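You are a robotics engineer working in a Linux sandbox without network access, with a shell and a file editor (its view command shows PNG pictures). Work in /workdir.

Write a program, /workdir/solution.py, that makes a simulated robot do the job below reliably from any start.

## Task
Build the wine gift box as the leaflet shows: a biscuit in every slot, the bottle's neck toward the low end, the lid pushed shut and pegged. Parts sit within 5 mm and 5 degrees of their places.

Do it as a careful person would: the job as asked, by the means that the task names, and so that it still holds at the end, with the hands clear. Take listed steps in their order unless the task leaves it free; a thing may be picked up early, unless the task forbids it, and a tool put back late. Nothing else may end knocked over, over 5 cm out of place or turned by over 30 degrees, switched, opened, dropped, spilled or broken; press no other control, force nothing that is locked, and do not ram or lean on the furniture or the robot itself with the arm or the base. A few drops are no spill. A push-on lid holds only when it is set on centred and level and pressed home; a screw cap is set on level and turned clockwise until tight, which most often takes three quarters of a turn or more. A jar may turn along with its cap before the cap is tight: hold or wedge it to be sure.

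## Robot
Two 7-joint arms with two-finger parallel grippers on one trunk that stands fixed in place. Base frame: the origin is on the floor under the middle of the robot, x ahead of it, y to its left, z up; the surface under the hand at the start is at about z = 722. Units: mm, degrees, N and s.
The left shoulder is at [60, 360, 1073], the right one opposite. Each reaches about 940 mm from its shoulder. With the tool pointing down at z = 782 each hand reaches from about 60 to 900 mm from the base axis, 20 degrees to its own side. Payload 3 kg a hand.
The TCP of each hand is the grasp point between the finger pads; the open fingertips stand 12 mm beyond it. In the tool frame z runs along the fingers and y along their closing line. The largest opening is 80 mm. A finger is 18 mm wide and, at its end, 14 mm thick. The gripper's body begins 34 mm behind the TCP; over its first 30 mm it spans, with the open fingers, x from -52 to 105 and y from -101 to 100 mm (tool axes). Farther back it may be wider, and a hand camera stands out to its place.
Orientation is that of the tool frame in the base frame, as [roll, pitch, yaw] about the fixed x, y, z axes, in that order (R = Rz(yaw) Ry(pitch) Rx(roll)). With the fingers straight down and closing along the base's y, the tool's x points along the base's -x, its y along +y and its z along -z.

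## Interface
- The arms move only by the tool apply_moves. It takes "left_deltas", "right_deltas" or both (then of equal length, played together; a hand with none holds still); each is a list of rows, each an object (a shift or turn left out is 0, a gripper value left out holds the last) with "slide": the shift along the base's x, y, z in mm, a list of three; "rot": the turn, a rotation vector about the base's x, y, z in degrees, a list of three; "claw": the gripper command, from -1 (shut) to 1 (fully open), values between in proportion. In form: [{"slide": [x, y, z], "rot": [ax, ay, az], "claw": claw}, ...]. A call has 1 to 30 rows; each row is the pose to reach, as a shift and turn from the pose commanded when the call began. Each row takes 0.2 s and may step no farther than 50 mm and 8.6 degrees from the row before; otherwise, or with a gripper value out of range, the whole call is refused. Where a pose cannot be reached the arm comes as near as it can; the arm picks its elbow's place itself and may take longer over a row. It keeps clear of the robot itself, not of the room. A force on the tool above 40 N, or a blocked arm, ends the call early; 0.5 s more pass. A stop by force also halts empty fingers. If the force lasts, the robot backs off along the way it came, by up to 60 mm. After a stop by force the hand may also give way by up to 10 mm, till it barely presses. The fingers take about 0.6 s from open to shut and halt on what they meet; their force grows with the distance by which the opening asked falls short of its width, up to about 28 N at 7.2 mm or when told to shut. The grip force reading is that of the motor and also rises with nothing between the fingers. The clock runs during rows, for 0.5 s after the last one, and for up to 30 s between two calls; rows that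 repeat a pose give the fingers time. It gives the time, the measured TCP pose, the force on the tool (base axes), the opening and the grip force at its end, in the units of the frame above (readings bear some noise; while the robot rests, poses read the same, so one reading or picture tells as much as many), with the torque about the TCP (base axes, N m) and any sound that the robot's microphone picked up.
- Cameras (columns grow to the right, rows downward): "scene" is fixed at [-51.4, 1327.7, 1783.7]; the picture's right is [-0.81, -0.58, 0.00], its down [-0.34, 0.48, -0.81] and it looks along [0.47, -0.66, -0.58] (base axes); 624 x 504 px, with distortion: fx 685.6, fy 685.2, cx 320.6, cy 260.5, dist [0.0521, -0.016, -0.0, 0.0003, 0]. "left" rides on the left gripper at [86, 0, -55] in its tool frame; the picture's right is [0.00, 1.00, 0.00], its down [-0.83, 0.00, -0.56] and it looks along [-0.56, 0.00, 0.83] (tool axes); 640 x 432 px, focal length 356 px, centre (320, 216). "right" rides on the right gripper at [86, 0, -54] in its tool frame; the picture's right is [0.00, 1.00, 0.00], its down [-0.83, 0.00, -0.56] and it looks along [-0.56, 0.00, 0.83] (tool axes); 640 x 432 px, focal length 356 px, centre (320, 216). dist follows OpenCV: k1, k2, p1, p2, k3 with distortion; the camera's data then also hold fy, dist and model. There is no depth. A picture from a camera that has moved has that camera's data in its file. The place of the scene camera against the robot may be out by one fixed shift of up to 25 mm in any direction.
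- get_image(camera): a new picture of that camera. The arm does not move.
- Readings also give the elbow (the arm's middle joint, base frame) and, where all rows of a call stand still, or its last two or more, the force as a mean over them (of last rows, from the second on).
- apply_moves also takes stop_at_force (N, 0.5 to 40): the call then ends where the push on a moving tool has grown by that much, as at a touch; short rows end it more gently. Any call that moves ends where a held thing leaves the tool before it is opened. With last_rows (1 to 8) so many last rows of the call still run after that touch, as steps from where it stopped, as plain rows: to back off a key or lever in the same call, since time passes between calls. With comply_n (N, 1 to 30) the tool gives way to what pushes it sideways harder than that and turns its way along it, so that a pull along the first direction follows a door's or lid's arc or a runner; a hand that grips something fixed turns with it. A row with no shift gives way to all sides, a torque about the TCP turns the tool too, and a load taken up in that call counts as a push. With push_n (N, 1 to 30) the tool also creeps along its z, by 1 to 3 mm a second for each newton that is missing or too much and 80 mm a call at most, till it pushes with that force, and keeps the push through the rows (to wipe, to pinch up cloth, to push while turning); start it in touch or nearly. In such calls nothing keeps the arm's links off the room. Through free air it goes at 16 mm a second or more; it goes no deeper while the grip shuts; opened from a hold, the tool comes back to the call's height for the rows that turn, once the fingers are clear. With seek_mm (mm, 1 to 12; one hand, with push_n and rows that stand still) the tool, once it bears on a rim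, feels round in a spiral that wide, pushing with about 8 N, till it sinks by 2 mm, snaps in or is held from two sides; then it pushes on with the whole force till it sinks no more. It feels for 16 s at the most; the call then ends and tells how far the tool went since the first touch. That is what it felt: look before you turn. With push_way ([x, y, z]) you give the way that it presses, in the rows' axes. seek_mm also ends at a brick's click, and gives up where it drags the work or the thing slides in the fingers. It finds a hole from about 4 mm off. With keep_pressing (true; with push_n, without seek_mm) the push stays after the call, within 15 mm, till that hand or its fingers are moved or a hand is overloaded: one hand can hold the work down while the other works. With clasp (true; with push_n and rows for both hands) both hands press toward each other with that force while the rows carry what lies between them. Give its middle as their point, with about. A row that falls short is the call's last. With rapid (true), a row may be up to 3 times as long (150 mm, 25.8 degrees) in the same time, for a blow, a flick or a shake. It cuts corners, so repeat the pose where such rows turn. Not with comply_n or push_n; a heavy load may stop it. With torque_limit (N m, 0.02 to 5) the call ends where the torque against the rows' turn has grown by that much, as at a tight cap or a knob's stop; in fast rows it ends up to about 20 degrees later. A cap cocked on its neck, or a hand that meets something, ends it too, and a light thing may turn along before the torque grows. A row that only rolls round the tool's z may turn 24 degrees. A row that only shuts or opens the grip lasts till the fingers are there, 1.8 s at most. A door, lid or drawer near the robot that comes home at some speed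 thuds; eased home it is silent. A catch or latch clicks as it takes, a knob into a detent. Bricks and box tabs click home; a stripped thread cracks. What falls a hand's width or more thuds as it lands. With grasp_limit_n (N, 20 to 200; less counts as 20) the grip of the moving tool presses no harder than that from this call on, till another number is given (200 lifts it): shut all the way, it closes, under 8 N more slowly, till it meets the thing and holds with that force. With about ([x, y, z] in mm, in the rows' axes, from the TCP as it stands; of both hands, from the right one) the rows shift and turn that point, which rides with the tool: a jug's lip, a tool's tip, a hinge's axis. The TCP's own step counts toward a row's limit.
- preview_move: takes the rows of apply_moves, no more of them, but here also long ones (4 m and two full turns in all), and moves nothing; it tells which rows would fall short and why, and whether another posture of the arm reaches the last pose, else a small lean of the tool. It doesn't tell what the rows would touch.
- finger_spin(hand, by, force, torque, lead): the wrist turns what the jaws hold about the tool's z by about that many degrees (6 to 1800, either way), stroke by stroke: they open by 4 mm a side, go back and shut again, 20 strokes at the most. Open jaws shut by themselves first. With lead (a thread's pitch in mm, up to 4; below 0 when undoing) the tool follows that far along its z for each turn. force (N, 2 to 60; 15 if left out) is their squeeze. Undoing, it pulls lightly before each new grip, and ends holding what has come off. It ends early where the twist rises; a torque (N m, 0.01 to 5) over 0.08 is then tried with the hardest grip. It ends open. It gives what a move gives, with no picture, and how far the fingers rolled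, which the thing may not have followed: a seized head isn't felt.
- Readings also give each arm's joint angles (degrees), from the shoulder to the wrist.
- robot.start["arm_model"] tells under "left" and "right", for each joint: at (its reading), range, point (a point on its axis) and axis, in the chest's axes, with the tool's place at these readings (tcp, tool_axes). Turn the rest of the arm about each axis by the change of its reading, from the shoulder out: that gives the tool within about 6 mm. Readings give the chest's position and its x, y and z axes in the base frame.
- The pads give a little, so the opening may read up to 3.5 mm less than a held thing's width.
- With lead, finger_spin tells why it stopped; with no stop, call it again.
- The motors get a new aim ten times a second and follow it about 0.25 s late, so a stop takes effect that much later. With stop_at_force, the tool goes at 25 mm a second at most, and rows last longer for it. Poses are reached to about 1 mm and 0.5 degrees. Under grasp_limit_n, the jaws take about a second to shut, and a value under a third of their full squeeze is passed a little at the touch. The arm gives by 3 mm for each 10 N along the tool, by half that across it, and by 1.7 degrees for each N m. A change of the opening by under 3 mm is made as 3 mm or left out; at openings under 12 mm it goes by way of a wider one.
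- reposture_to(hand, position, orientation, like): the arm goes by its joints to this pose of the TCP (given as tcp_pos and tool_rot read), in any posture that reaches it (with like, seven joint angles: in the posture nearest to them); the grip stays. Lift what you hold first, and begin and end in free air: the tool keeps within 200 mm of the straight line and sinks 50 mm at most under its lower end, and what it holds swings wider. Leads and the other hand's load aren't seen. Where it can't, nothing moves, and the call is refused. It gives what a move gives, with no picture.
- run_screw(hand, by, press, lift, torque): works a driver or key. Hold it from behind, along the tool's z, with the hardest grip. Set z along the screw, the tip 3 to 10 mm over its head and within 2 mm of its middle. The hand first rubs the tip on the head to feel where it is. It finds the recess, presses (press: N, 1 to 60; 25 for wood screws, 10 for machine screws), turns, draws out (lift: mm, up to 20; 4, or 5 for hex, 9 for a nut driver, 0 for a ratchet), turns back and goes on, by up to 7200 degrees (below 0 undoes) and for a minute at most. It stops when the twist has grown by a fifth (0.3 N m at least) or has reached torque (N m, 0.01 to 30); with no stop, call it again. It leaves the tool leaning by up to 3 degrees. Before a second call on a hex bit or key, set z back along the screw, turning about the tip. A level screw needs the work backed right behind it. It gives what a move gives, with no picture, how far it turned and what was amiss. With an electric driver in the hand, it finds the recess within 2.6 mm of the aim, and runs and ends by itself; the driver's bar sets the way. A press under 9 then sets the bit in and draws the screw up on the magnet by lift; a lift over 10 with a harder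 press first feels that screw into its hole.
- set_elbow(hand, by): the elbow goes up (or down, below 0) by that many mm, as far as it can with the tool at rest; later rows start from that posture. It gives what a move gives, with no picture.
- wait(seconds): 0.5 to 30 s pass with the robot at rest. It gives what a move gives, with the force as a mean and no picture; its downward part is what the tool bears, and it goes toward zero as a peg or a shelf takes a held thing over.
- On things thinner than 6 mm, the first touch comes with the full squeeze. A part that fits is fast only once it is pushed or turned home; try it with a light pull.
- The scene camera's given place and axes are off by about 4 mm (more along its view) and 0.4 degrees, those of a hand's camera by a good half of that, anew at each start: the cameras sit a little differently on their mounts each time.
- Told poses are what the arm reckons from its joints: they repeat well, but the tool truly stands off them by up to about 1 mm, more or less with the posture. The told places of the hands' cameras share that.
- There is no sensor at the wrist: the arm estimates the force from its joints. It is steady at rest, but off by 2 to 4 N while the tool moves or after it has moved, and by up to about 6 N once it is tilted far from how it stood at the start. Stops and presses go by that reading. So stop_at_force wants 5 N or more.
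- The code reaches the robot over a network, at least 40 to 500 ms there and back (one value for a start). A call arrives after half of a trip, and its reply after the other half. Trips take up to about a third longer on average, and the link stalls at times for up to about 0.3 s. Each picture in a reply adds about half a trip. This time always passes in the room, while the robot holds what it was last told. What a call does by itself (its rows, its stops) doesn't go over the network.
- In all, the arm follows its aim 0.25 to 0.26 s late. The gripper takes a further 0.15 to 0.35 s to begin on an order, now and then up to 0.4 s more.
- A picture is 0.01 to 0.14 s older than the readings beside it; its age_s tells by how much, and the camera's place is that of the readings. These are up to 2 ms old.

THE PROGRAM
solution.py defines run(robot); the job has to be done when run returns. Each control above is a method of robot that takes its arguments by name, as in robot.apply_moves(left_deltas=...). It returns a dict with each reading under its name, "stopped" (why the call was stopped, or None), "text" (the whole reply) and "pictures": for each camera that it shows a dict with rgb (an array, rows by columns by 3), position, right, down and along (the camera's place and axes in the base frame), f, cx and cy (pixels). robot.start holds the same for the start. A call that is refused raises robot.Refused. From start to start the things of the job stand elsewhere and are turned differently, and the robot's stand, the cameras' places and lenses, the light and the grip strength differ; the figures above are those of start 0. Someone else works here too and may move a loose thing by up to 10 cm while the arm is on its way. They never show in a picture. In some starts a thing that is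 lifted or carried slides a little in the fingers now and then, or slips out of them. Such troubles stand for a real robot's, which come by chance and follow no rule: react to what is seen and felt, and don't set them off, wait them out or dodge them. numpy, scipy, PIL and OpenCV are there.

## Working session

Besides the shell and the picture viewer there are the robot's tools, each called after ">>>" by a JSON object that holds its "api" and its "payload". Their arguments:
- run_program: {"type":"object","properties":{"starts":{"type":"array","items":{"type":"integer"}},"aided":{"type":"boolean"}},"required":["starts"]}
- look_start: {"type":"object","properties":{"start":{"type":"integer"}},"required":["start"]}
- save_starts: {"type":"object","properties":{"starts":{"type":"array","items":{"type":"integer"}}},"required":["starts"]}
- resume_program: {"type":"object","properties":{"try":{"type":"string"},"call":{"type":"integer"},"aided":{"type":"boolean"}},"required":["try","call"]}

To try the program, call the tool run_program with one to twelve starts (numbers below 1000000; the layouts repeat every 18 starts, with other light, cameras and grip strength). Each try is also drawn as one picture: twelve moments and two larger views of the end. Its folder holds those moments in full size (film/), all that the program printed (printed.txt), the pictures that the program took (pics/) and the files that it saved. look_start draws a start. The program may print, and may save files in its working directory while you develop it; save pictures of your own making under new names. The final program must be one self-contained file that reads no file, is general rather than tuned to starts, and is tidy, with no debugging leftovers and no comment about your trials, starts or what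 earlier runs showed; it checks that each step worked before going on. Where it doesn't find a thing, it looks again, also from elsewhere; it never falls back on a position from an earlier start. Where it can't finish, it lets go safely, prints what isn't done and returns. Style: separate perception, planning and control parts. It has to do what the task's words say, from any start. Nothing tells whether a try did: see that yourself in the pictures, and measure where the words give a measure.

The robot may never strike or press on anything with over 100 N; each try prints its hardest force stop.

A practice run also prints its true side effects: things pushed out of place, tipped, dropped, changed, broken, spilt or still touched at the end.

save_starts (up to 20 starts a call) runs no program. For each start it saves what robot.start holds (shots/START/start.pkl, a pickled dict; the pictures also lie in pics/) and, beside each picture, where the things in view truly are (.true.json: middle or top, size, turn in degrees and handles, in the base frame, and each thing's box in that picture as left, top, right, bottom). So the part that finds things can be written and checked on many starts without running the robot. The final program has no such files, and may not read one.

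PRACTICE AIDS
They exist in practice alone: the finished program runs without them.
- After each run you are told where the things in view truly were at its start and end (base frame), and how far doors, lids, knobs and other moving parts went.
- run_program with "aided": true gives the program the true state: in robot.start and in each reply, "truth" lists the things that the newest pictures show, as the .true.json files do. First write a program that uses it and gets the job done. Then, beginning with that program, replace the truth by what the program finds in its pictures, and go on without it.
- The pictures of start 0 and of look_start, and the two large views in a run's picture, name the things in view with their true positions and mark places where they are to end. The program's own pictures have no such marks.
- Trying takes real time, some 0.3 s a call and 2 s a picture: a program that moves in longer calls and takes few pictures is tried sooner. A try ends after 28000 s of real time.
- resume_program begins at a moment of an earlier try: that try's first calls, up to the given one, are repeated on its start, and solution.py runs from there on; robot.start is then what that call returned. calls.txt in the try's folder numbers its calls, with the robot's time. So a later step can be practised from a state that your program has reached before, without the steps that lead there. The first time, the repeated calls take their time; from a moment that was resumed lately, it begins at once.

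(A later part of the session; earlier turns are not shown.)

```bash
cd /workdir && cat src/a_geometry.py src/b_shapes.py src/c_vision.py
```

```text
"""Builds the wine gift box: bottom, biscuits, sides, ends, yokes, bottle, lid and peg."""
from dataclasses import dataclass

import cv2
import numpy as np
from scipy.ndimage import gaussian_filter1d, maximum_filter1d, uniform_filter1d
from scipy.optimize import least_squares
from scipy.spatial.transform import Rotation

# ======================================================================================
# Geometry: poses are 4 x 4 matrices, in mm and degrees
# ======================================================================================

X, Y, Z = np.eye(3)
inv = np.linalg.inv
norm = np.linalg.norm


def pose(x=0.0, y=0.0, z=0.0, roll=0.0, pitch=0.0, yaw=0.0):
    frame = np.eye(4)
    frame[:3, :3] = Rotation.from_euler("xyz", [roll, pitch, yaw], degrees=True).as_matrix()
    frame[:3, 3] = x, y, z
    return frame


def nudge(step):
    """The pose for a shift and a rotation vector."""
    frame = np.eye(4)
    frame[:3, :3] = Rotation.from_rotvec(np.array(step[3:], float), degrees=True).as_matrix()
    frame[:3, 3] = step[:3]
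    return frame


def offset(origin, frame):
    """Shift and rotation vector that lead from one pose to another, in the first one's axes."""
    step = inv(origin) @ frame
    return np.r_[step[:3, 3], Rotation.from_matrix(step[:3, :3]).as_rotvec(degrees=True)]


def difference(start, goal):
    """Shift and rotation vector that lead from one pose to another, in the base's axes."""
    turn = Rotation.from_matrix(goal[:3, :3] @ start[:3, :3].T)
    return np.r_[goal[:3, 3] - start[:3, 3], turn.as_rotvec(degrees=True)]


def moved(frame, step):
    """A pose after a shift, and a turn if one is given, in the base's axes."""
    frame = frame.copy()
    frame[:3, 3] += step[:3]
    if len(step) > 3:
        frame[:3, :3] = nudge(step)[:3, :3] @ frame[:3, :3]
    return frame


def at_height(frame, z):
    return moved(frame, Z * (z - frame[2, 3]))


def place(frame, points):
    return np.asarray(points, float) @ frame[:3, :3].T + frame[:3, 3]


def unit(vectors):
    return vectors / (norm(vectors, axis=-1, keepdims=True) + 1e-12)


def heading(frame):
    return float(np.degrees(np.arctan2(frame[1, 0], frame[0, 0])))


def levelled(frame):
    return pose(*frame[:3, 3], yaw=heading(frame))


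def wrapped(angle):
    return (angle + 180.0) % 360.0 - 180.0


# ======================================================================================
# Perception: what the kit's parts look like
# ======================================================================================

BRIGHT, DARK, EITHER = 1, -1, 0


class Shape:
    """A part's visible edges, cut into short pieces, and the blocks that it fills.

    An edge row holds start, end, the normal of its face, the way into that face,
    and whether the face looks brighter or darker than what lies beside it.
    """

    def __init__(self, piece=9.0):
        self.piece = piece
        self.edges = np.zeros((0, 13))
        self.blocks = []
        self.rods = []

    def block(self, x, y, z):
        self.blocks.append((np.eye(4), *np.array([sorted(x), sorted(y), sorted(z)], float).T))

    def rod(self, start, end, radius, tone=EITHER):
        self.rods.append((np.array(start, float), np.array(end, float), radius, tone))

    def pieces(self, start, end, normal, inward, tone):
        count = max(1, round(norm(np.subtract(end, start)) / self.piece))
        cuts = np.linspace(start, end, count + 1)
        return np.c_[cuts[:-1], cuts[1:], np.tile(np.r_[normal, inward, tone], (count, 1))]

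    def line(self, start, end, normal, inward, tone):
        self.edges = np.r_[self.edges, self.pieces(start, end, normal, inward, tone)]

    def outline(self, corners, normal, tone):
        """A face's rim; the corners run anticlockwise as seen from outside."""
        corners = np.array(corners, float)
        for start, end in zip(corners, np.roll(corners, -1, axis=0)):
            self.line(start, end, normal, unit(np.cross(normal, end - start)), tone)

    def top(self, x, y, z, tone):
        (x0, x1), (y0, y1) = sorted(x), sorted(y)
        self.outline([(x0, y0, z), (x1, y0, z), (x1, y1, z), (x0, y1, z)], Z, tone)

    def disc(self, x, y, z, radius, tone):
        angles = np.radians(np.arange(0, 360, 30))
        self.outline([(x + radius * np.cos(a), y + radius * np.sin(a), z) for a in angles], Z, tone)

    def end_faces(self, x, y, z):
        """The upright and lower edges of a plank's two narrow faces."""
        for way in (-1, 1):
            self.line((way * x, y[0], z[0]), (way * x, y[1], z[0]), way * X, Z, EITHER)
            for edge, inward in ((y[0], Y), (y[1], -Y)):
                self.line((way * x, edge, z[0]), (way * x, edge, z[1]), way * X, inward, EITHER)

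    def edges_from(self, eye):
        """All edges, with the outlines that the round parts have from this point."""
        edges = [self.edges]
        for start, end, radius, tone in self.rods:
            axis = unit(end - start)
            toward = eye - start - axis * ((eye - start) @ axis)
            cosine = min(radius / norm(toward), 1.0)
            for way in (-1, 1):
                out = cosine * unit(toward) + way * np.sqrt(1 - cosine ** 2) * np.cross(axis, unit(toward))
                edges.append(self.pieces(start + radius * out, end + radius * out, unit(toward), -out, tone))
        return np.concatenate(edges)


class Group:
    """Several posed shapes taken as one, in the frame of a given origin."""

    def __init__(self, bodies, origin):
        self.members = [(shape, inv(origin) @ frame) for shape, frame in bodies]
        self.blocks = [(frame @ own, low, high) for shape, frame in self.members for own, low, high in shape.blocks]

    def edges_from(self, eye):
        rows = []
        for shape, frame in self.members:
            edges, turn = shape.edges_from(place(inv(frame), eye)), frame[:3, :3].T
            rows.append(np.c_[place(frame, edges[:, :3]), place(frame, edges[:, 3:6]),
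                              edges[:, 6:9] @ turn, edges[:, 9:12] @ turn, edges[:, 12]])
        return np.concatenate(rows)


def span(half, middle=0.0):
    return middle - half, middle + half


# The box's frame lies in the middle of the bottom's top face, with x toward the low end.
BOTTOM_THICKNESS = 18.0
SIDE_Y, SIDE_SLOT_X, END_X, YOKE_X = 53.5, 85.0, 135.5, 72.0
LID_Z, LID_HOLE_X = 74.5, 127.5


def board_shape():
    shape = Shape(piece=16.0)
    shape.top(span(160), span(400), 0, DARK)
    shape.top(span(38, -50), span(130, 5), 16, DARK)
    shape.block(span(38, -50), span(130, 5), (0, 16))
    return shape


def bottom_shape():
    shape = Shape()
    shape.top(span(143), span(61), 0, BRIGHT)
    shape.block(span(143), span(61), (-BOTTOM_THICKNESS, 0))
    for way in (-1, 1):
        shape.top(span(2.25, way * END_X), span(31.5), 0, DARK)
        for y in (-SIDE_Y, SIDE_Y):
            shape.top(span(31.5, way * SIDE_SLOT_X), span(2.25, y), 0, DARK)
    return shape


def biscuit_shape():
    shape = Shape()
    xs = np.linspace(-24, 24, 9)
    rim = np.c_[xs, np.zeros(9), np.sqrt(39.84 ** 2 - xs ** 2) - 28.34]
    for start, end in zip(rim, rim[1:]):
        normal = unit(np.cross(end - start, Y))
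        for way in (-1, 1):
            shape.line(start + 2 * way * Y, end + 2 * way * Y, normal, -way * Y, EITHER)
    shape.block(span(24), span(2), span(3.4))
    shape.block(span(14), span(2), span(8.9))
    return shape


def side_shape():
    shape = Shape()
    grooves = [(x + dx, y, 90) for x in (YOKE_X, -YOKE_X) for dx, y in ((5, 7.5), (5, 3.5), (-5, 3.5), (-5, 7.5))]
    shape.outline([(-143, -7.5, 90), (143, -7.5, 90), (143, 7.5, 90), *grooves, (-143, 7.5, 90)], Z, BRIGHT)
    shape.block(span(143), (-7.5, 3.5), (0, 90))
    shape.block(span(143), (-10.5, -7.5), (78, 90))
    for x in ((-143, -77), (-67, 67), (77, 143)):
        shape.block(x, (3.5, 7.5), (0, 90))
    return shape


def end_shape(height, holed):
    shape = Shape(piece=7.0)
    shape.top(span(45.5), span(7.5), height, BRIGHT)
    shape.block(span(45.5), span(7.5), (0, height))
    shape.end_faces(45.5, span(7.5), (0, height))
    if holed:
        shape.disc(0, 0, height, 3.75, DARK)
    return shape


def yoke_shape(height, notch, floor):
    shape = Shape(piece=6.0)
    for way in (-1, 1):
        shape.top((way * notch, way * 49.3), span(4.5), height, EITHER)
        shape.block((way * notch, way * 49.3), span(4.5), (14, height))
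    shape.end_faces(49.3, span(4.5), (14, height))
    shape.block(span(45), span(4.5), (0, floor))
    return shape


def bottle_shape():
    shape = Shape(piece=12.0)
    shape.rod((-115, 0, 0), (22, 0, 0), 28.5)
    shape.rod((64, 0, 0), (118, 0, 0), 14.5)
    for x, radius, inward, tone in ((-83, 28.5, X, BRIGHT), (-9, 28.5, -X, BRIGHT), (83, 14.5, X, EITHER)):
        ring = np.array([(0, np.sin(a), np.cos(a)) for a in np.radians(np.arange(-60, 61, 15))])
        for start, end in zip(ring, ring[1:]):
            shape.line(x * X + radius * start, x * X + radius * end, unit(start + end), inward, tone)
    shape.block((-120, 35), span(20), span(20))
    return shape


def lid_shape():
    shape = Shape(piece=12.0)
    shape.top(span(135), span(49.5), 6, BRIGHT)
    shape.disc(LID_HOLE_X, 0, 6, 4, DARK)
    shape.block(span(135), span(49.5), (0, 6))
    shape.block(span(35, 45), span(9), (6, 22))
    return shape


def peg_shape():
    shape = Shape(piece=4.0)
    shape.rod((0, 0, 17), (0, 0, 31), 8)
    shape.rod((0, 0, 1), (0, 0, 14), 3)
    shape.block(span(5.5), span(5.5), (15, 33))
    return shape


def fingers_shape(gap):
    """Both fingers in the tool's frame, with a margin."""
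    shape = Shape()
    for way in (-1, 1):
        shape.block(span(11), (way * (gap / 2 - 1), way * (gap / 2 + 17)), (-12, 14))
        shape.block(span(13), (way * (gap / 2 + 1), way * (gap / 2 + 29)), (-40, -4))
    return shape


BOARD, BOTTOM, BISCUIT, SIDE = board_shape(), bottom_shape(), biscuit_shape(), side_shape()
TALL_END, LOW_END = end_shape(90, False), end_shape(74, True)
BODY_YOKE, NECK_YOKE = yoke_shape(40, 31, 12), yoke_shape(55, 17.5, 27)
BOTTLE, LID, PEG = bottle_shape(), lid_shape(), peg_shape()


# ======================================================================================
# Perception: fitting shapes to pictures
# ======================================================================================

PROFILE_STEP = 0.5


def camera_pose(picture):
    frame = np.eye(4)
    axes = np.array([picture["right"], picture["down"], picture["along"]], float).T
    frame[:3, :3] = Rotation.from_matrix(axes).as_matrix()
    frame[:3, 3] = picture["position"]
    return frame


class View:
    """A hand camera's picture, with the tool's pose and the camera's mount on the tool."""

    def __init__(self, picture, tool, mount, gap):
        self.rgb = np.asarray(picture["rgb"], np.float32)
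        self.focal = np.array([picture["f"], picture.get("fy", picture["f"])])
        self.centre = np.array([picture["cx"], picture["cy"]]) - 0.5
        self.lens = np.asarray(picture.get("dist", np.zeros(5)), float)
        self.tool, self.mount, self.gap = tool, mount, gap

    @property
    def camera(self):
        return self.tool @ self.mount

    def project(self, points):
        local = place(inv(self.camera), points)
        flat = local[..., :2] / np.maximum(local[..., 2:], 1.0)
        square = np.minimum((flat ** 2).sum(-1, keepdims=True), 2.0)
        return flat * (1 + self.lens[0] * square + self.lens[1] * square ** 2) * self.focal + self.centre

    def ray(self, pixel):
        flat = (np.asarray(pixel, float) - self.centre) / self.focal
        square = flat @ flat
        flat = flat / (1 + self.lens[0] * square + self.lens[1] * square ** 2)
        return unit(self.camera[:3, :3] @ np.r_[flat, 1.0])

    def shows(self, points, border=3):
        pixels = self.project(points)
        ahead = place(inv(self.camera), points)[..., 2] > 15
        return ahead & ((pixels > border) & (pixels < np.array(self.rgb.shape[1::-1]) - border)).all(-1)

    def colours(self, pixels):
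        grid = pixels.reshape(-1, pixels.shape[-2], 2).astype(np.float32)
        values = cv2.remap(self.rgb, grid, None, cv2.INTER_LINEAR, borderMode=cv2.BORDER_REPLICATE)
        return values.reshape(*pixels.shape[:-1], 3)

    def hidden(self, points, bodies):
        """Which points lie behind the fingers or one of these (shape, pose) bodies."""
        covered = np.zeros(len(points), bool)
        for shape, frame in [*bodies, (fingers_shape(self.gap), self.tool)]:
            for own, low, high in shape.blocks:
                back = inv(frame @ own)
                eye = place(back, self.camera[:3, 3])
                sight = place(back, points) - eye + 1e-9
                near, far = (low + 0.3 - eye) / sight, (high - 0.3 - eye) / sight
                enters, leaves = np.minimum(near, far).max(1), np.maximum(near, far).min(1)
                covered |= (enters < leaves) & (enters < 1) & (leaves > 0)
        return covered


class Probe:
    """How sharply a picture changes across each visible edge piece of a posed shape."""

    def __init__(self, view, shape, frame, others, spread):
        eye = place(inv(frame), view.camera[:3, 3])
        edges = shape.edges_from(eye)
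        ends = place(frame, edges[:, :6].reshape(-1, 3))
        seen = view.shows(ends) & ~view.hidden(ends, [*others, (shape, frame)])
        facing = (unit(eye - edges[:, :3]) * edges[:, 6:9]).sum(1) > 0.2
        long_enough = norm(np.diff(view.project(ends).reshape(-1, 2, 2), axis=1)[:, 0], axis=1) > 2
        edges = edges[seen.reshape(-1, 2).all(1) & facing & long_enough]
        self.view, self.count = view, len(edges)
        if not self.count:
            return
        self.points = (edges[:, :3] + edges[:, 3:6]) / 2
        self.pixels = view.project(place(frame, self.points))
        dots = view.project(place(frame, np.linspace(edges[:, :3], edges[:, 3:6], 11, axis=1)[:, 1:-1]))
        normals = unit(dots[:, -1] - dots[:, 0]) @ np.array([[0, 1], [-1, 0]])
        inward = view.project(place(frame, self.points + 0.2 * edges[:, 9:12])) - self.pixels
        self.normals = normals * np.sign((normals * inward).sum(1))[:, None]
        self.rates = np.stack([self.shift(frame @ nudge(0.01 * step)) / 0.01 for step in np.eye(6)], 1)
        self.reach = int(min(np.max(np.abs(self.rates) @ spread) + 5, 70))
        self.steps = np.arange(-self.reach, self.reach + 0.1, PROFILE_STEP)
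        across = self.steps[None, None, :, None] * self.normals[:, None, None]
        colours = view.colours(dots[:, :, None] + across).mean(1)
        slope = gaussian_filter1d(colours, 1.4, axis=1, order=1, mode="nearest") / PROFILE_STEP
        tone, grey = edges[:, 12:], slope.mean(2)
        change = np.hypot(grey, 1.5 * norm(slope - grey[..., None], axis=2))
        self.slope = np.where(tone == EITHER, change, np.maximum(tone * grey, 0))
        contrast = self.slope / (uniform_filter1d(colours.mean(2), 13, axis=1) + 25)
        self.strength = contrast ** 2 / (contrast ** 2 + 0.035 ** 2)

    def shift(self, frame):
        """How far each piece moves across itself in the picture when the shape takes this pose."""
        return ((self.view.project(place(frame, self.points)) - self.pixels) * self.normals).sum(1)

    def peaks(self):
        inner = self.slope[:, 1:-1]
        tops = (inner >= self.slope[:, :-2]) & (inner > self.slope[:, 2:])
        return np.pad(tops, ((0, 0), (1, 1))) * self.strength

    def scores(self, steps, cell):
        """The edge strength that the shape gathers after each of these small steps."""
        peaks = self.peaks()
        widths = np.round(norm(self.rates * cell, axis=1) / 2 / PROFILE_STEP).astype(int)
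        total = np.zeros(len(steps), np.float32)
        for row, rate, width in zip(peaks, self.rates, widths):
            row = gaussian_filter1d(maximum_filter1d(row, 2 * width + 3), 1.0)
            total += np.interp(steps @ rate, self.steps, row, left=0, right=0)
        return total

    def nearest(self, window):
        """For each piece the place of the best edge within the window, and that edge's strength."""
        merit = self.peaks() * np.exp(-0.5 * (self.steps / (0.7 * window)) ** 2) * (np.abs(self.steps) <= window)
        rows, best = np.arange(self.count), np.clip(merit.argmax(1), 1, len(self.steps) - 2)
        before, top, after = (self.slope[rows, best + k] for k in (-1, 0, 1))
        fraction = np.clip(0.5 * (before - after) / np.minimum(before - 2 * top + after, -1e-6), -1, 1)
        return self.steps[best] + fraction * PROFILE_STEP, self.strength[rows, best] * (merit.max(1) > 0)


@dataclass
class Fit:
    frame: np.ndarray
    visible: int = 0
    matched: float = 0.0
    doubt: np.ndarray = None
    marks: tuple = ()

    @property
    def support(self):
        """The share of the visible edge pieces that the picture bears out."""
        return self.matched / max(self.visible, 1)

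    def good(self, support=0.5, pieces=8):
        return self.support >= support and self.matched >= pieces


def probes_of(views, shape, frame, others, spread):
    probes = [Probe(view, shape, frame, others, spread) for view in views]
    return [probe for probe in probes if probe.count]


def best_step(probes, spread, cells=40000):
    """Searches the poses within the spread, first coarsely and then finely, for the best edge score."""
    rates = np.percentile(np.abs(np.concatenate([probe.rates for probe in probes])), 90, axis=0)
    best, extent = np.zeros(6), np.array(spread, float)
    for _ in range(2):
        grain = 0.7
        while np.prod(2 * np.round(extent * rates / grain) + 1) > cells:
            grain *= 1.15
        halves = np.round(extent * rates / grain).astype(int)
        cell = np.where(halves > 0, extent / np.maximum(halves, 1), 0)
        axes = [middle + size * np.arange(-half, half + 1) for middle, size, half in zip(best, cell, halves)]
        steps = np.stack(np.meshgrid(*axes, indexing="ij"), -1).reshape(-1, 6)
        score = sum(probe.scores(steps, cell) for probe in probes)
        score = score - 0.02 * score.max() * ((steps / (spread + 1e-6)) ** 2).sum(1)
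        best = steps[score.argmax()]
        if grain < 1:
            break
        extent = np.minimum(extent, 2 * grain / (rates + 1e-6))
    return best


def fit_shape(views, shape, guess, spread, others=(), pivot=np.eye(4)):
    """Finds a shape's pose near a guess; spread bounds the shift and turn about the pivot, in its axes."""
    spread = np.array(spread, float)
    shape = Group([(shape, np.eye(4))], pivot)
    guess = guess @ pivot
    probes = probes_of(views, shape, guess, others, spread)
    if not probes:
        return Fit(guess @ inv(pivot), doubt=spread)
    frame = guess @ nudge(best_step(probes, spread))
    prior = np.diag(1 / (0.5 * spread + 1e-4) ** 2)
    for window in (3.0, 2.0, 1.5, 1.5):
        probes = probes_of(views, shape, frame, others, np.zeros(6))
        if not probes:
            return Fit(guess @ inv(pivot), doubt=spread)
        found = [probe.nearest(window) for probe in probes]
        misses, strengths = (np.concatenate(part) for part in zip(*found))
        rates = np.concatenate([probe.rates for probe in probes])
        step = np.zeros(6)
        for _ in range(6):
            left = misses - rates @ step
            weights = strengths / (1 + (left / (0.3 * window)) ** 2) ** 2 / 0.6 ** 2
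            information = rates.T @ (weights[:, None] * rates) + prior
            step = np.linalg.solve(information, rates.T @ (weights * misses) - prior @ offset(guess, frame))
        frame = frame @ nudge(step)
    marks = [(probe.view, place(pivot, probe.points), probe.pixels + miss[:, None] * probe.normals,
              probe.normals, strength) for probe, (miss, strength) in zip(probes, found)]
    matched = (np.minimum(2 * strengths, 1) * (np.abs(left) < 1.0)).sum()
    return Fit(frame @ inv(pivot), len(misses), matched, np.sqrt(np.diag(inv(information))), marks)


def calibrate(mount, fits):
    """The camera mount, and the things' poses, that best explain edges seen from many sides.

    fits holds one list of fits for each thing.
    """
    frames = [levelled(group[0].frame) for group in fits]

    def unpack(values):
        things = [frame @ nudge([*step[:3], 0, 0, step[3]]) for frame, step in zip(frames, values[6:].reshape(-1, 4))]
        return mount @ nudge(values[:6]), things

    def misses(values):
        trial, things = unpack(values)
        errors = [values[:3] / 10, values[3:6] / 2, values[6:] / 100]
        for frame, group in zip(things, fits):
            for view, points, pixels, normals, strengths in (mark for fit in group for mark in fit.marks):
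                view.mount = trial
                errors.append(((view.project(place(frame, points)) - pixels) * normals).sum(1) * strengths)
        return np.concatenate(errors)

    values = least_squares(misses, np.zeros(6 + 4 * len(fits)), loss="soft_l1", f_scale=0.5).x
    misses(values)
    return unpack(values)
```

```bash
cd /workdir && cat src/d_plan.py src/e_hand.py src/f_job.py
```

```text
# ======================================================================================
# Planning: the kit, where each part belongs, and how a hand can take it
# ======================================================================================

DOWN = pose(roll=180, yaw=180)


def tool_pose(x=0.0, y=0.0, z=0.0, yaw=0.0, lean=0.0):
    """Fingers down; at yaw 0 the camera is on the robot's side, and a positive lean raises it."""
    return pose(x, y, z, pitch=lean, yaw=yaw) @ DOWN


def tool_yaw(tool):
    """The tool's yaw, within the range that the wrist can turn through."""
    return wrapped(heading(tool @ DOWN) + 50) - 50


@dataclass(eq=False)
class Part:
    name: str
    shape: Shape
    home: np.ndarray            # its holder, in the board's frame
    seat: np.ndarray = None     # its place, in the box's frame
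    grip: np.ndarray = None     # the tool's pose, in the part's frame
    width: float = 0.0          # between the fingers
    frame: np.ndarray = None    # where it is thought to be
    seated: bool = False


class Kit:
    def __init__(self):
        self.board = Part("board", BOARD, pose())
        self.bottom = Part("bottom", BOTTOM, pose(75, 0, BOTTOM_THICKNESS, yaw=-90))
        slots = [pose(SIDE_SLOT_X, SIDE_Y, yaw=180), pose(END_X, yaw=90), pose(SIDE_SLOT_X, -SIDE_Y),
                 pose(-SIDE_SLOT_X, SIDE_Y, yaw=180), pose(-END_X, yaw=90), pose(-SIDE_SLOT_X, -SIDE_Y, yaw=180)]
        self.biscuits = [Part(f"biscuit {k + 1}", BISCUIT, pose(-50, 34 * k - 55, 15.5), slot, tool_pose(z=14), 4)
                         for k, slot in enumerate(slots)]
        self.sides = [
            Part("near side", SIDE, pose(0, 195.5), pose(0, -SIDE_Y), tool_pose(0, -1.5, 80), 18),
            Part("far side", SIDE, pose(0, 250.5), pose(0, SIDE_Y, yaw=180), tool_pose(0, -1.5, 80), 18)]
        self.ends = [
            Part("tall end", TALL_END, pose(-75, 308), pose(-END_X, yaw=90), tool_pose(z=84), 15),
            Part("low end", LOW_END, pose(75, 308), pose(END_X, yaw=90), tool_pose(z=68), 15)]
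        self.yokes = [
            Part("body yoke", BODY_YOKE, pose(-75, 365), pose(-YOKE_X, yaw=90), tool_pose(z=15), 9),
            Part("neck yoke", NECK_YOKE, pose(75, 365), pose(YOKE_X, yaw=90), tool_pose(z=26), 9)]
        self.bottle = Part("bottle", BOTTLE, pose(0, -215, 35), pose(z=40.5), tool_pose(-25, 0, 6), 57)
        self.lid = Part("lid", LID, pose(0, -335, 14), pose(8, 0, LID_Z), tool_pose(45, 0, 20), 18)
        self.peg = Part("peg", PEG, pose(-159, -42), pose(END_X, 0, LID_Z - 9), tool_pose(z=27), 16)
        self.parts = [self.board, self.bottom, *self.biscuits, *self.sides, *self.ends, *self.yokes,
                      self.bottle, self.lid, self.peg]

    def lay_out(self, board):
        for part in self.parts:
            part.frame = board @ part.home

    def move_box(self, frame):
        change = frame @ inv(self.bottom.frame)
        for part in self.parts:
            if part.seated or part is self.bottom:
                part.frame = change @ part.frame

    def seat_of(self, part):
        return self.bottom.frame @ part.seat

    def bodies(self, *without):
        return [(part.shape, part.frame) for part in self.parts if part not in without and part.frame is not None]


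# ======================================================================================
# Control: one hand
# ======================================================================================

ROW_TIME = 0.2
LAG_NOISE = np.array([0.8, 0.8, 1.2, 0.2, 0.2, 0.2])


class Trouble(Exception):
    """A step did not go as planned."""


class Blocked(Trouble):
    """The hand met something, or could not reach its goal."""


class Dropped(Trouble):
    """The held part left the fingers."""


class Hand:
    """Moves one hand. Its pose, tool, is the commanded one, which is steadier than the readings."""

    def __init__(self, robot, name):
        self.robot, self.name = robot, name
        self.reading = robot.start
        self.tool = self.measured
        self.mount = inv(self.tool) @ camera_pose(robot.start["pictures"][name])
        self.held_width = None

    @property
    def measured(self):
        return pose(*self.reading[self.name + "_tcp_pos"], *self.reading[self.name + "_tool_rot"])

    @property
    def gap(self):
        return self.reading[self.name + "_finger_gap"]

    @property
    def force(self):
        return np.array(self.reading[self.name + "_wrist_force"], float)

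    def play(self, frames, claw=None, **options):
        """Runs one call through these poses; returns whether something stopped it."""
        steps = [difference(self.tool, frame) for frame in frames]
        rows = [{"slide": step[:3].tolist(), "rot": step[3:].tolist()} for step in steps]
        if claw is not None:
            rows[0]["claw"] = claw
        self.reading = self.robot.apply_moves(**{self.name + "_deltas": rows}, **options)
        stopped = self.reading["stopped"]
        way = unit(steps[-1][:3])
        if not stopped and norm(difference(frames[-1], self.measured)[:3]) < 8:
            self.tool = frames[-1]
        elif stopped and "row's line" in stopped and norm(steps[-1][3:]) < 0.5:
            self.tool = moved(self.tool, way * (difference(self.tool, self.measured)[:3] @ way))
        else:
            self.tool = self.measured
        trace(self, rows, options)  #D
        if self.held_width is not None and self.gap < min(0.6 * self.held_width, self.held_width - 1.5):
            self.held_width = None
            raise Dropped("the part slipped out of the fingers")
        return bool(stopped)

    def follow(self, goals, speed=200.0, turn=40.0, rest=0, **options):
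        """Moves through the poses on straight lines; returns whether something stopped the hand."""
        path = [self.tool]
        for goal in goals:
            start = path[-1]
            step = difference(start, goal)
            count = int(np.ceil(max(norm(step[:3]) / speed, norm(step[3:]) / turn, 1e-3) / ROW_TIME))
            paces = np.r_[0.3, 0.7, np.ones(count - 2), 0.7, 0.3] if count > 2 else np.ones(count)
            path += [moved(start, share * step) for share in np.cumsum(paces) / paces.sum()]
        path += path[-1:] * rest
        for first in range(1, len(path), 30):
            frames = path[first:first + 30]
            if self.play(frames, **options) or self.tool is not frames[-1]:
                return True
        return False

    def move(self, *goals, **options):
        """Moves through free air."""
        if self.follow(goals, **options):
            raise Blocked(f"the {self.name} hand was stopped: {self.reading['stopped'] or 'out of reach'}")
        lag = difference(self.tool, self.measured)
        self.tool = moved(self.tool, lag - np.clip(lag, -LAG_NOISE, LAG_NOISE))

    def shift(self, step, **options):
        return self.follow([moved(self.tool, step)], **options)

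    def set_gap(self, gap, **options):
        self.held_width = None
        self.play([self.tool], claw=float(np.clip(gap / 40 - 1, -1, 1)), **options)

    def close_on(self, width):
        """Shuts the fingers; returns whether they hold something of this width."""
        self.set_gap(0)
        self.play([self.tool] * 2)
        if -3.6 <= self.gap - width <= 1.5 and self.gap > 0.45 * width:
            self.held_width = self.gap
        return self.held_width is not None

    def look(self):
        picture = self.robot.get_image(camera=self.name)["pictures"][self.name]
        keep(self, picture)  #D
        return View(picture, self.tool, self.mount, self.gap)


class Job:
    def __init__(self, robot):
        self.left, self.right = Hand(robot, "left"), Hand(robot, "right")
        self.kit = Kit()

    def travel(self, hand, goal, height=0.0, **options):
        start = hand.tool
        height = max(height, start[2, 3], goal[2, 3])
        above, over = at_height(start, height), at_height(goal, height)
        path = [above, over, goal]
        if abs(tool_yaw(goal) - tool_yaw(start)) > 150:
            path.insert(1, tool_pose(*(above[:3, 3] + over[:3, 3]) / 2, (tool_yaw(goal) + tool_yaw(start)) / 2))
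        path = [frame for frame, last in zip(path, [start, *path]) if norm(difference(last, frame)) > 0.01] or [goal]
        hand.move(*path, rest=2, **options)

    def survey(self):
        kit, hand = self.kit, self.left
        self.travel(self.right, tool_pose(480, -250, 1000))
        kit.lay_out(pose(725, 190, 734))
        views = []
        for x, y, z, yaw, lean in [(-40, 0, 150, 0, 12), (-40, 0, 80, 0, 0), (-30, -10, 110, 45, 0), (-20, -30, 110, 88, 0), (-30, 20, 110, -45, 0), (-20, 30, 110, -92, 0), (-40, 10, 140, -150, 0)]:
            self.travel(hand, moved(tool_pose(x, y, z, yaw, lean), kit.bottom.frame[:3, 3]))
            views.append(hand.look())
        for spread in [(8, 8, 4, 0.5, 0.5, 2), (2, 2, 2, 0.3, 0.3, 0.5)]:
            fits = [fit_shape([view], BOTTOM, kit.bottom.frame, spread, kit.bodies(kit.bottom)) for view in views]
            hand.mount, (kit.bottom.frame,) = calibrate(hand.mount, [[fit for fit in fits if fit.good()]])
        for fit in fits: show("cal", fit, kit.bottom.frame)  #D
        fit = fit_shape(views, BOARD, kit.board.frame, (6, 6, 3, 0, 0, 1), kit.bodies(kit.board))
        show("board", fit); log(v6(kit.bottom.frame), v6(hand.mount))  #D
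        bottom = kit.bottom.frame
        kit.lay_out(fit.frame)
        kit.bottom.frame = bottom

    def see_box(self, view, spread=(5, 5, 1.5, 0, 0, 2)):
        kit = self.kit
        members = [kit.bottom] + [part for part in kit.sides + kit.ends if part.seated]
        box = Group([(part.shape, part.frame) for part in members], kit.bottom.frame)
        fit = fit_shape([view], box, kit.bottom.frame, spread, kit.bodies(*members))
        show("box", fit); truth("bottom")  #D
        if fit.good():
            kit.move_box(fit.frame)
        return fit.good()

    def drag(self):
        kit, hand = self.kit, self.left
        start = kit.bottom.frame @ tool_pose(-12, 61 + 15, 3, 90, -15)
        hand.set_gap(80)
        self.travel(hand, moved(start, 40 * Z), 860)
        self.see_box(hand.look())
        hand.move(start, speed=80)
        hand.shift(-X * (6.5 + 23), speed=20, stop_at_force=15)
        hand.move(moved(hand.tool, 5 * X), moved(hand.tool, 5 * X + 50 * Z), speed=80)
        self.travel(hand, kit.bottom.frame @ tool_pose(0, -40, 110, 90))
        kit.move_box(moved(kit.bottom.frame, -23 * X))
        self.see_box(hand.look(), (10, 10, 1.5, 0, 0, 4))

    def take(self, hand, part, height, lean=0.0, opening=14.0, lift=30.0):
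        kit = self.kit
        grip = part.grip @ pose(pitch=lean)
        hand.set_gap(part.width + opening)
        self.travel(hand, moved(part.frame @ grip, (45 if part.shape is not BISCUIT else 25) * Z), height)
        view = hand.look()
        fit = fit_shape([view], part.shape, part.frame, (4, 4, 1.5, 0.5, 0.5, 2), kit.bodies(part))
        show(part.name, fit); truth(part.name.split()[-1])  #D
        if fit.good():
            part.frame = levelled(fit.frame)
        goal = part.frame @ grip
        hand.move(moved(goal, 14 * Z), speed=100)
        hand.move(goal, speed=50, stop_at_force=15)
        if not hand.close_on(part.width):
            raise Trouble(f"missed the {part.name}")
        self.hold = inv(hand.tool) @ part.frame
        hand.move(moved(hand.tool, lift * Z), speed=60)

    def see_held(self, hand, part, view, spread=(6, 1.5, 4, 0.2, 6, 0.8)):
        fit = fit_shape([view], part.shape, view.tool @ self.hold, spread, self.kit.bodies(part), pivot=inv(self.hold))
        log("   held", offset(view.tool, fit.frame @ inv(self.hold)), fit.doubt, f"{fit.matched:.0f}/{fit.visible}")  #D
        if fit.good():
            self.hold = inv(view.tool) @ fit.frame
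        part.frame = view.tool @ self.hold

    def align(self, hand, part, rise, spread):
        for attempt in range(2):
            view = hand.look()
            part.frame = view.tool @ self.hold
            self.see_held(hand, part, view, spread)
            self.see_box(view)
            goal = moved(self.kit.seat_of(part), rise * Z) @ inv(self.hold)
            miss = difference(hand.tool, goal)
            log("   miss", miss)  #D
            hand.move(goal, speed=30, rest=1)
            if norm(miss) < 2:
                break

    def lower(self, hand, part, rise, speed=12.0):
        """Lowers the held part to this height over its seat; returns how far it stays above that."""
        goal = (self.kit.seat_of(part) @ inv(self.hold))[2, 3] + rise
        hand.shift(Z * (goal - hand.tool[2, 3]), speed=speed, stop_at_force=8)
        left = hand.measured[2, 3] - goal
        log("   lowered to", rise, "left", left)  #D
        return left

    def enter(self, hand, part, rim):
        if self.lower(hand, part, rim - 3.5) > 1.8:
            say("   seek", part.name)  #D
            raise Trouble("rim")
        return True

    def release(self, hand, part, opening=10.0, lift=30.0):
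        part.frame, part.seated = self.kit.seat_of(part), True
        hand.set_gap(part.width + opening)
        hand.move(moved(hand.tool, lift * Z), speed=80, rest=2)
        view = hand.look()
        self.see_box(view)
        fit = fit_shape([view], part.shape, part.frame, (4, 4, 4, 2, 2, 2), self.kit.bodies(part))
        show("seated " + part.name, fit, self.kit.seat_of(part)); truth(part.name.split()[-1])  #D

    def park(self):
        hand, part = self.left, self.kit.sides[0]
        self.take(hand, part, 880, lift=110)
        spot = self.kit.board.frame @ pose(-45, 480, -12)
        self.travel(hand, moved(spot, 8 * Z) @ inv(self.hold), 925)
        self.see_held(hand, part, hand.look())
        hand.move(moved(spot, 5 * Z) @ inv(self.hold))
        hand.shift(-8 * Z, speed=8, stop_at_force=6)
        part.frame = levelled(hand.tool @ self.hold)
        hand.set_gap(40)
        hand.move(moved(hand.tool, 60 * Z), speed=100)

    def biscuit(self, k):
        hand, part = self.left, self.kit.biscuits[k]
        self.take(hand, part, 800 if k else 880, lean=25 if k == 0 else 0)
        self.travel(hand, moved(self.kit.seat_of(part), 16 * Z) @ inv(self.hold), 800, turn=40)
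        self.align(hand, part, 15, (0, 1.5, 0, 0, 0, 0.5))
        self.enter(hand, part, 11.5)
        self.lower(hand, part, -1)
        self.release(hand, part)

    def side(self, k):
        hand, part = self.left, self.kit.sides[k]
        self.take(hand, part, 880, lift=60)
        self.travel(hand, moved(self.kit.seat_of(part), 17 * Z) @ inv(self.hold), 945, turn=25)
        self.align(hand, part, 15, (6, 1.5, 4, 0.2, 6, 0.8))
        self.enter(hand, part, 11.5)
        self.lower(hand, part, -2)
        self.release(hand, part, lift=50)

    def end(self, k):
        hand, part = self.left, self.kit.ends[k]
        self.take(hand, part, 900, lift=60)
        self.travel(hand, moved(self.kit.seat_of(part), 96 * Z) @ inv(self.hold), 945)
        self.align(hand, part, 94, (6, 1.5, 4, 0.2, 6, 0.8))
        self.enter(hand, part, 90)
        self.lower(hand, part, 15, speed=25)
        self.align(hand, part, 15, (2, 1.5, 2, 0.2, 2, 0.8))
        self.enter(hand, part, 11.5)
        self.lower(hand, part, -2)
        self.release(hand, part, lift=60)

    def yoke(self, k):
        hand, part = self.left, self.kit.yokes[k]
        self.take(hand, part, 900, lift=60)
        self.travel(hand, moved(self.kit.seat_of(part), 96 * Z) @ inv(self.hold), 900)
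        self.align(hand, part, 94, (3, 1.5, 2, 0.2, 3, 0.8))
        self.enter(hand, part, 90)
        self.enter(hand, part, 76)
        self.lower(hand, part, 58 - part.grip[2, 3], speed=25)
        self.release(hand, part, lift=80)

    def tune(self, hand, part, poses):
        kit = self.kit
        views = []
        for x, y, z, yaw, lean in poses:
            self.travel(hand, moved(tool_pose(x, y, z, yaw, lean), part.frame[:3, 3]))
            views.append(hand.look())
        for spread in [(8, 8, 4, 0.5, 0.5, 2), (2, 2, 2, 0.3, 0.3, 0.5)]:
            fits = [fit_shape([view], part.shape, part.frame, spread, kit.bodies(part)) for view in views]
            hand.mount, (part.frame,) = calibrate(hand.mount, [[fit for fit in fits if fit.good()]])
        for fit in fits: show("cal", fit, part.frame)  #D
        log(v6(part.frame), v6(hand.mount))  #D

    def bottle(self):
        hand, part = self.left, self.kit.bottle
        hand.set_gap(80)
        self.travel(hand, moved(part.frame @ part.grip, 90 * Z), 900)
        self.travel(hand, moved(part.frame @ part.grip, 90 * Z - 60 * X), 0); hand.look()
        self.take(hand, part, 0, opening=23, lift=130)
        hand.reading = hand.robot.wait(seconds=1); log(hand.reading["text"])
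        self.travel(hand, moved(self.kit.seat_of(part), 85 * Z) @ inv(self.hold), 905, turn=20, speed=120)
        self.align(hand, part, 82, (6, 1.5, 4, 0.2, 6, 0.8))
        self.lower(hand, part, 40, speed=20)
        hand.look()
        for rise in (36, 33, 31, 29):
            self.lower(hand, part, rise)
        hand.look()
        self.lower(hand, part, 31)
        hand.set_gap(60); log(hand.reading["text"])
        part.frame, part.seated = self.kit.seat_of(part), True
        hand.move(moved(hand.tool, 70 * Z), speed=60, rest=2)
        hand.look(); truth("bottle", "side", "yoke", "end")

    def lid(self):
        kit, hand, part = self.kit, self.right, self.kit.lid
        self.travel(self.left, kit.bottom.frame @ tool_pose(-100, 0, 200, 90))
        self.tune(hand, part, [(-30, 0, 200, 0, 25), (20, 0, 130, 0, 0), (20, 0, 130, 0, -20), (30, 10, 160, 50, 0), (30, 0, 170, -45, 10), (30, -20, 170, -90, 10), (-30, 0, 170, -180, 0)])
        self.take(hand, part, 0, opening=20, lift=70)
        self.travel(hand, kit.seat_of(part) @ pose(285, 0, 0) @ inv(self.hold), 850, turn=20, speed=100)
        self.see_held(hand, part, hand.look(), (3, 1.5, 2, 0.5, 1.5, 0.8))
        for out in (279, 277):
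            views = []
            self.left.set_gap(0)
            self.travel(self.left, kit.bottom.frame @ tool_pose(100, 0, 135, 90)); views.append(self.left.look())
            self.left.set_gap(80)
            self.travel(self.left, kit.bottom.frame @ tool_pose(110, 0, 120, 0)); views.append(self.left.look())
            self.see_box(views[1])
            fit = fit_shape(views, LID, hand.tool @ self.hold, (4, 4, 4, 1, 1, 1), kit.bodies(part), pivot=pose(-135, 0, 6))
            show("lid", fit, hand.tool @ self.hold); show("lid in box", fit, kit.seat_of(part)); truth("lid")
            self.hold = inv(hand.tool) @ fit.frame
            hand.move(kit.seat_of(part) @ pose(out, 0, 0.75) @ inv(self.hold), speed=20, rest=1)
            part.frame = hand.tool @ self.hold

    def slide(self):
        kit, hand, part = self.kit, self.right, self.kit.lid
        self.hold = inv(hand.tool) @ part.frame
        axis = -kit.bottom.frame[:3, 0]
        for step in (4, 4, 6):
            hand.shift(step * axis, speed=8, stop_at_force=6); self.left.look()
        self.travel(self.left, kit.bottom.frame @ tool_pose(-60, 0, 150, 0))
        hand.shift(100 * axis, speed=20, stop_at_force=8)
        part.frame = hand.tool @ self.hold
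        self.left.look(); truth("lid", "side", "end")


def run(robot):
    job = Job(robot)
    steps = [("survey", job.survey), ("drag", job.drag), ("park", job.park)]
    steps += [(f"b{k}", lambda k=k: job.biscuit(k)) for k in range(6)]
    steps += [("s1", lambda: job.side(1)), ("s0", lambda: job.side(0))]
    steps += [(f"e{k}", lambda k=k: job.end(k)) for k in range(2)] + [(f"y{k}", lambda k=k: job.yoke(k)) for k in range(2)]
    steps += [("bottle", job.bottle), ("lid", job.lid), ("slide", job.slide)]
    if RESUME:
        job.kit.lay_out(pose(725, 190, 734))
        restore(job, RESUME["state"]); steps = steps[[s[0] for s in steps].index(RESUME["label"]) + 1:]
    try:
        for label, step in steps:
            step()
            checkpoint(job, label)
            if label == STOP: break
    except Trouble as trouble:
        say("trouble:", trouble)
```

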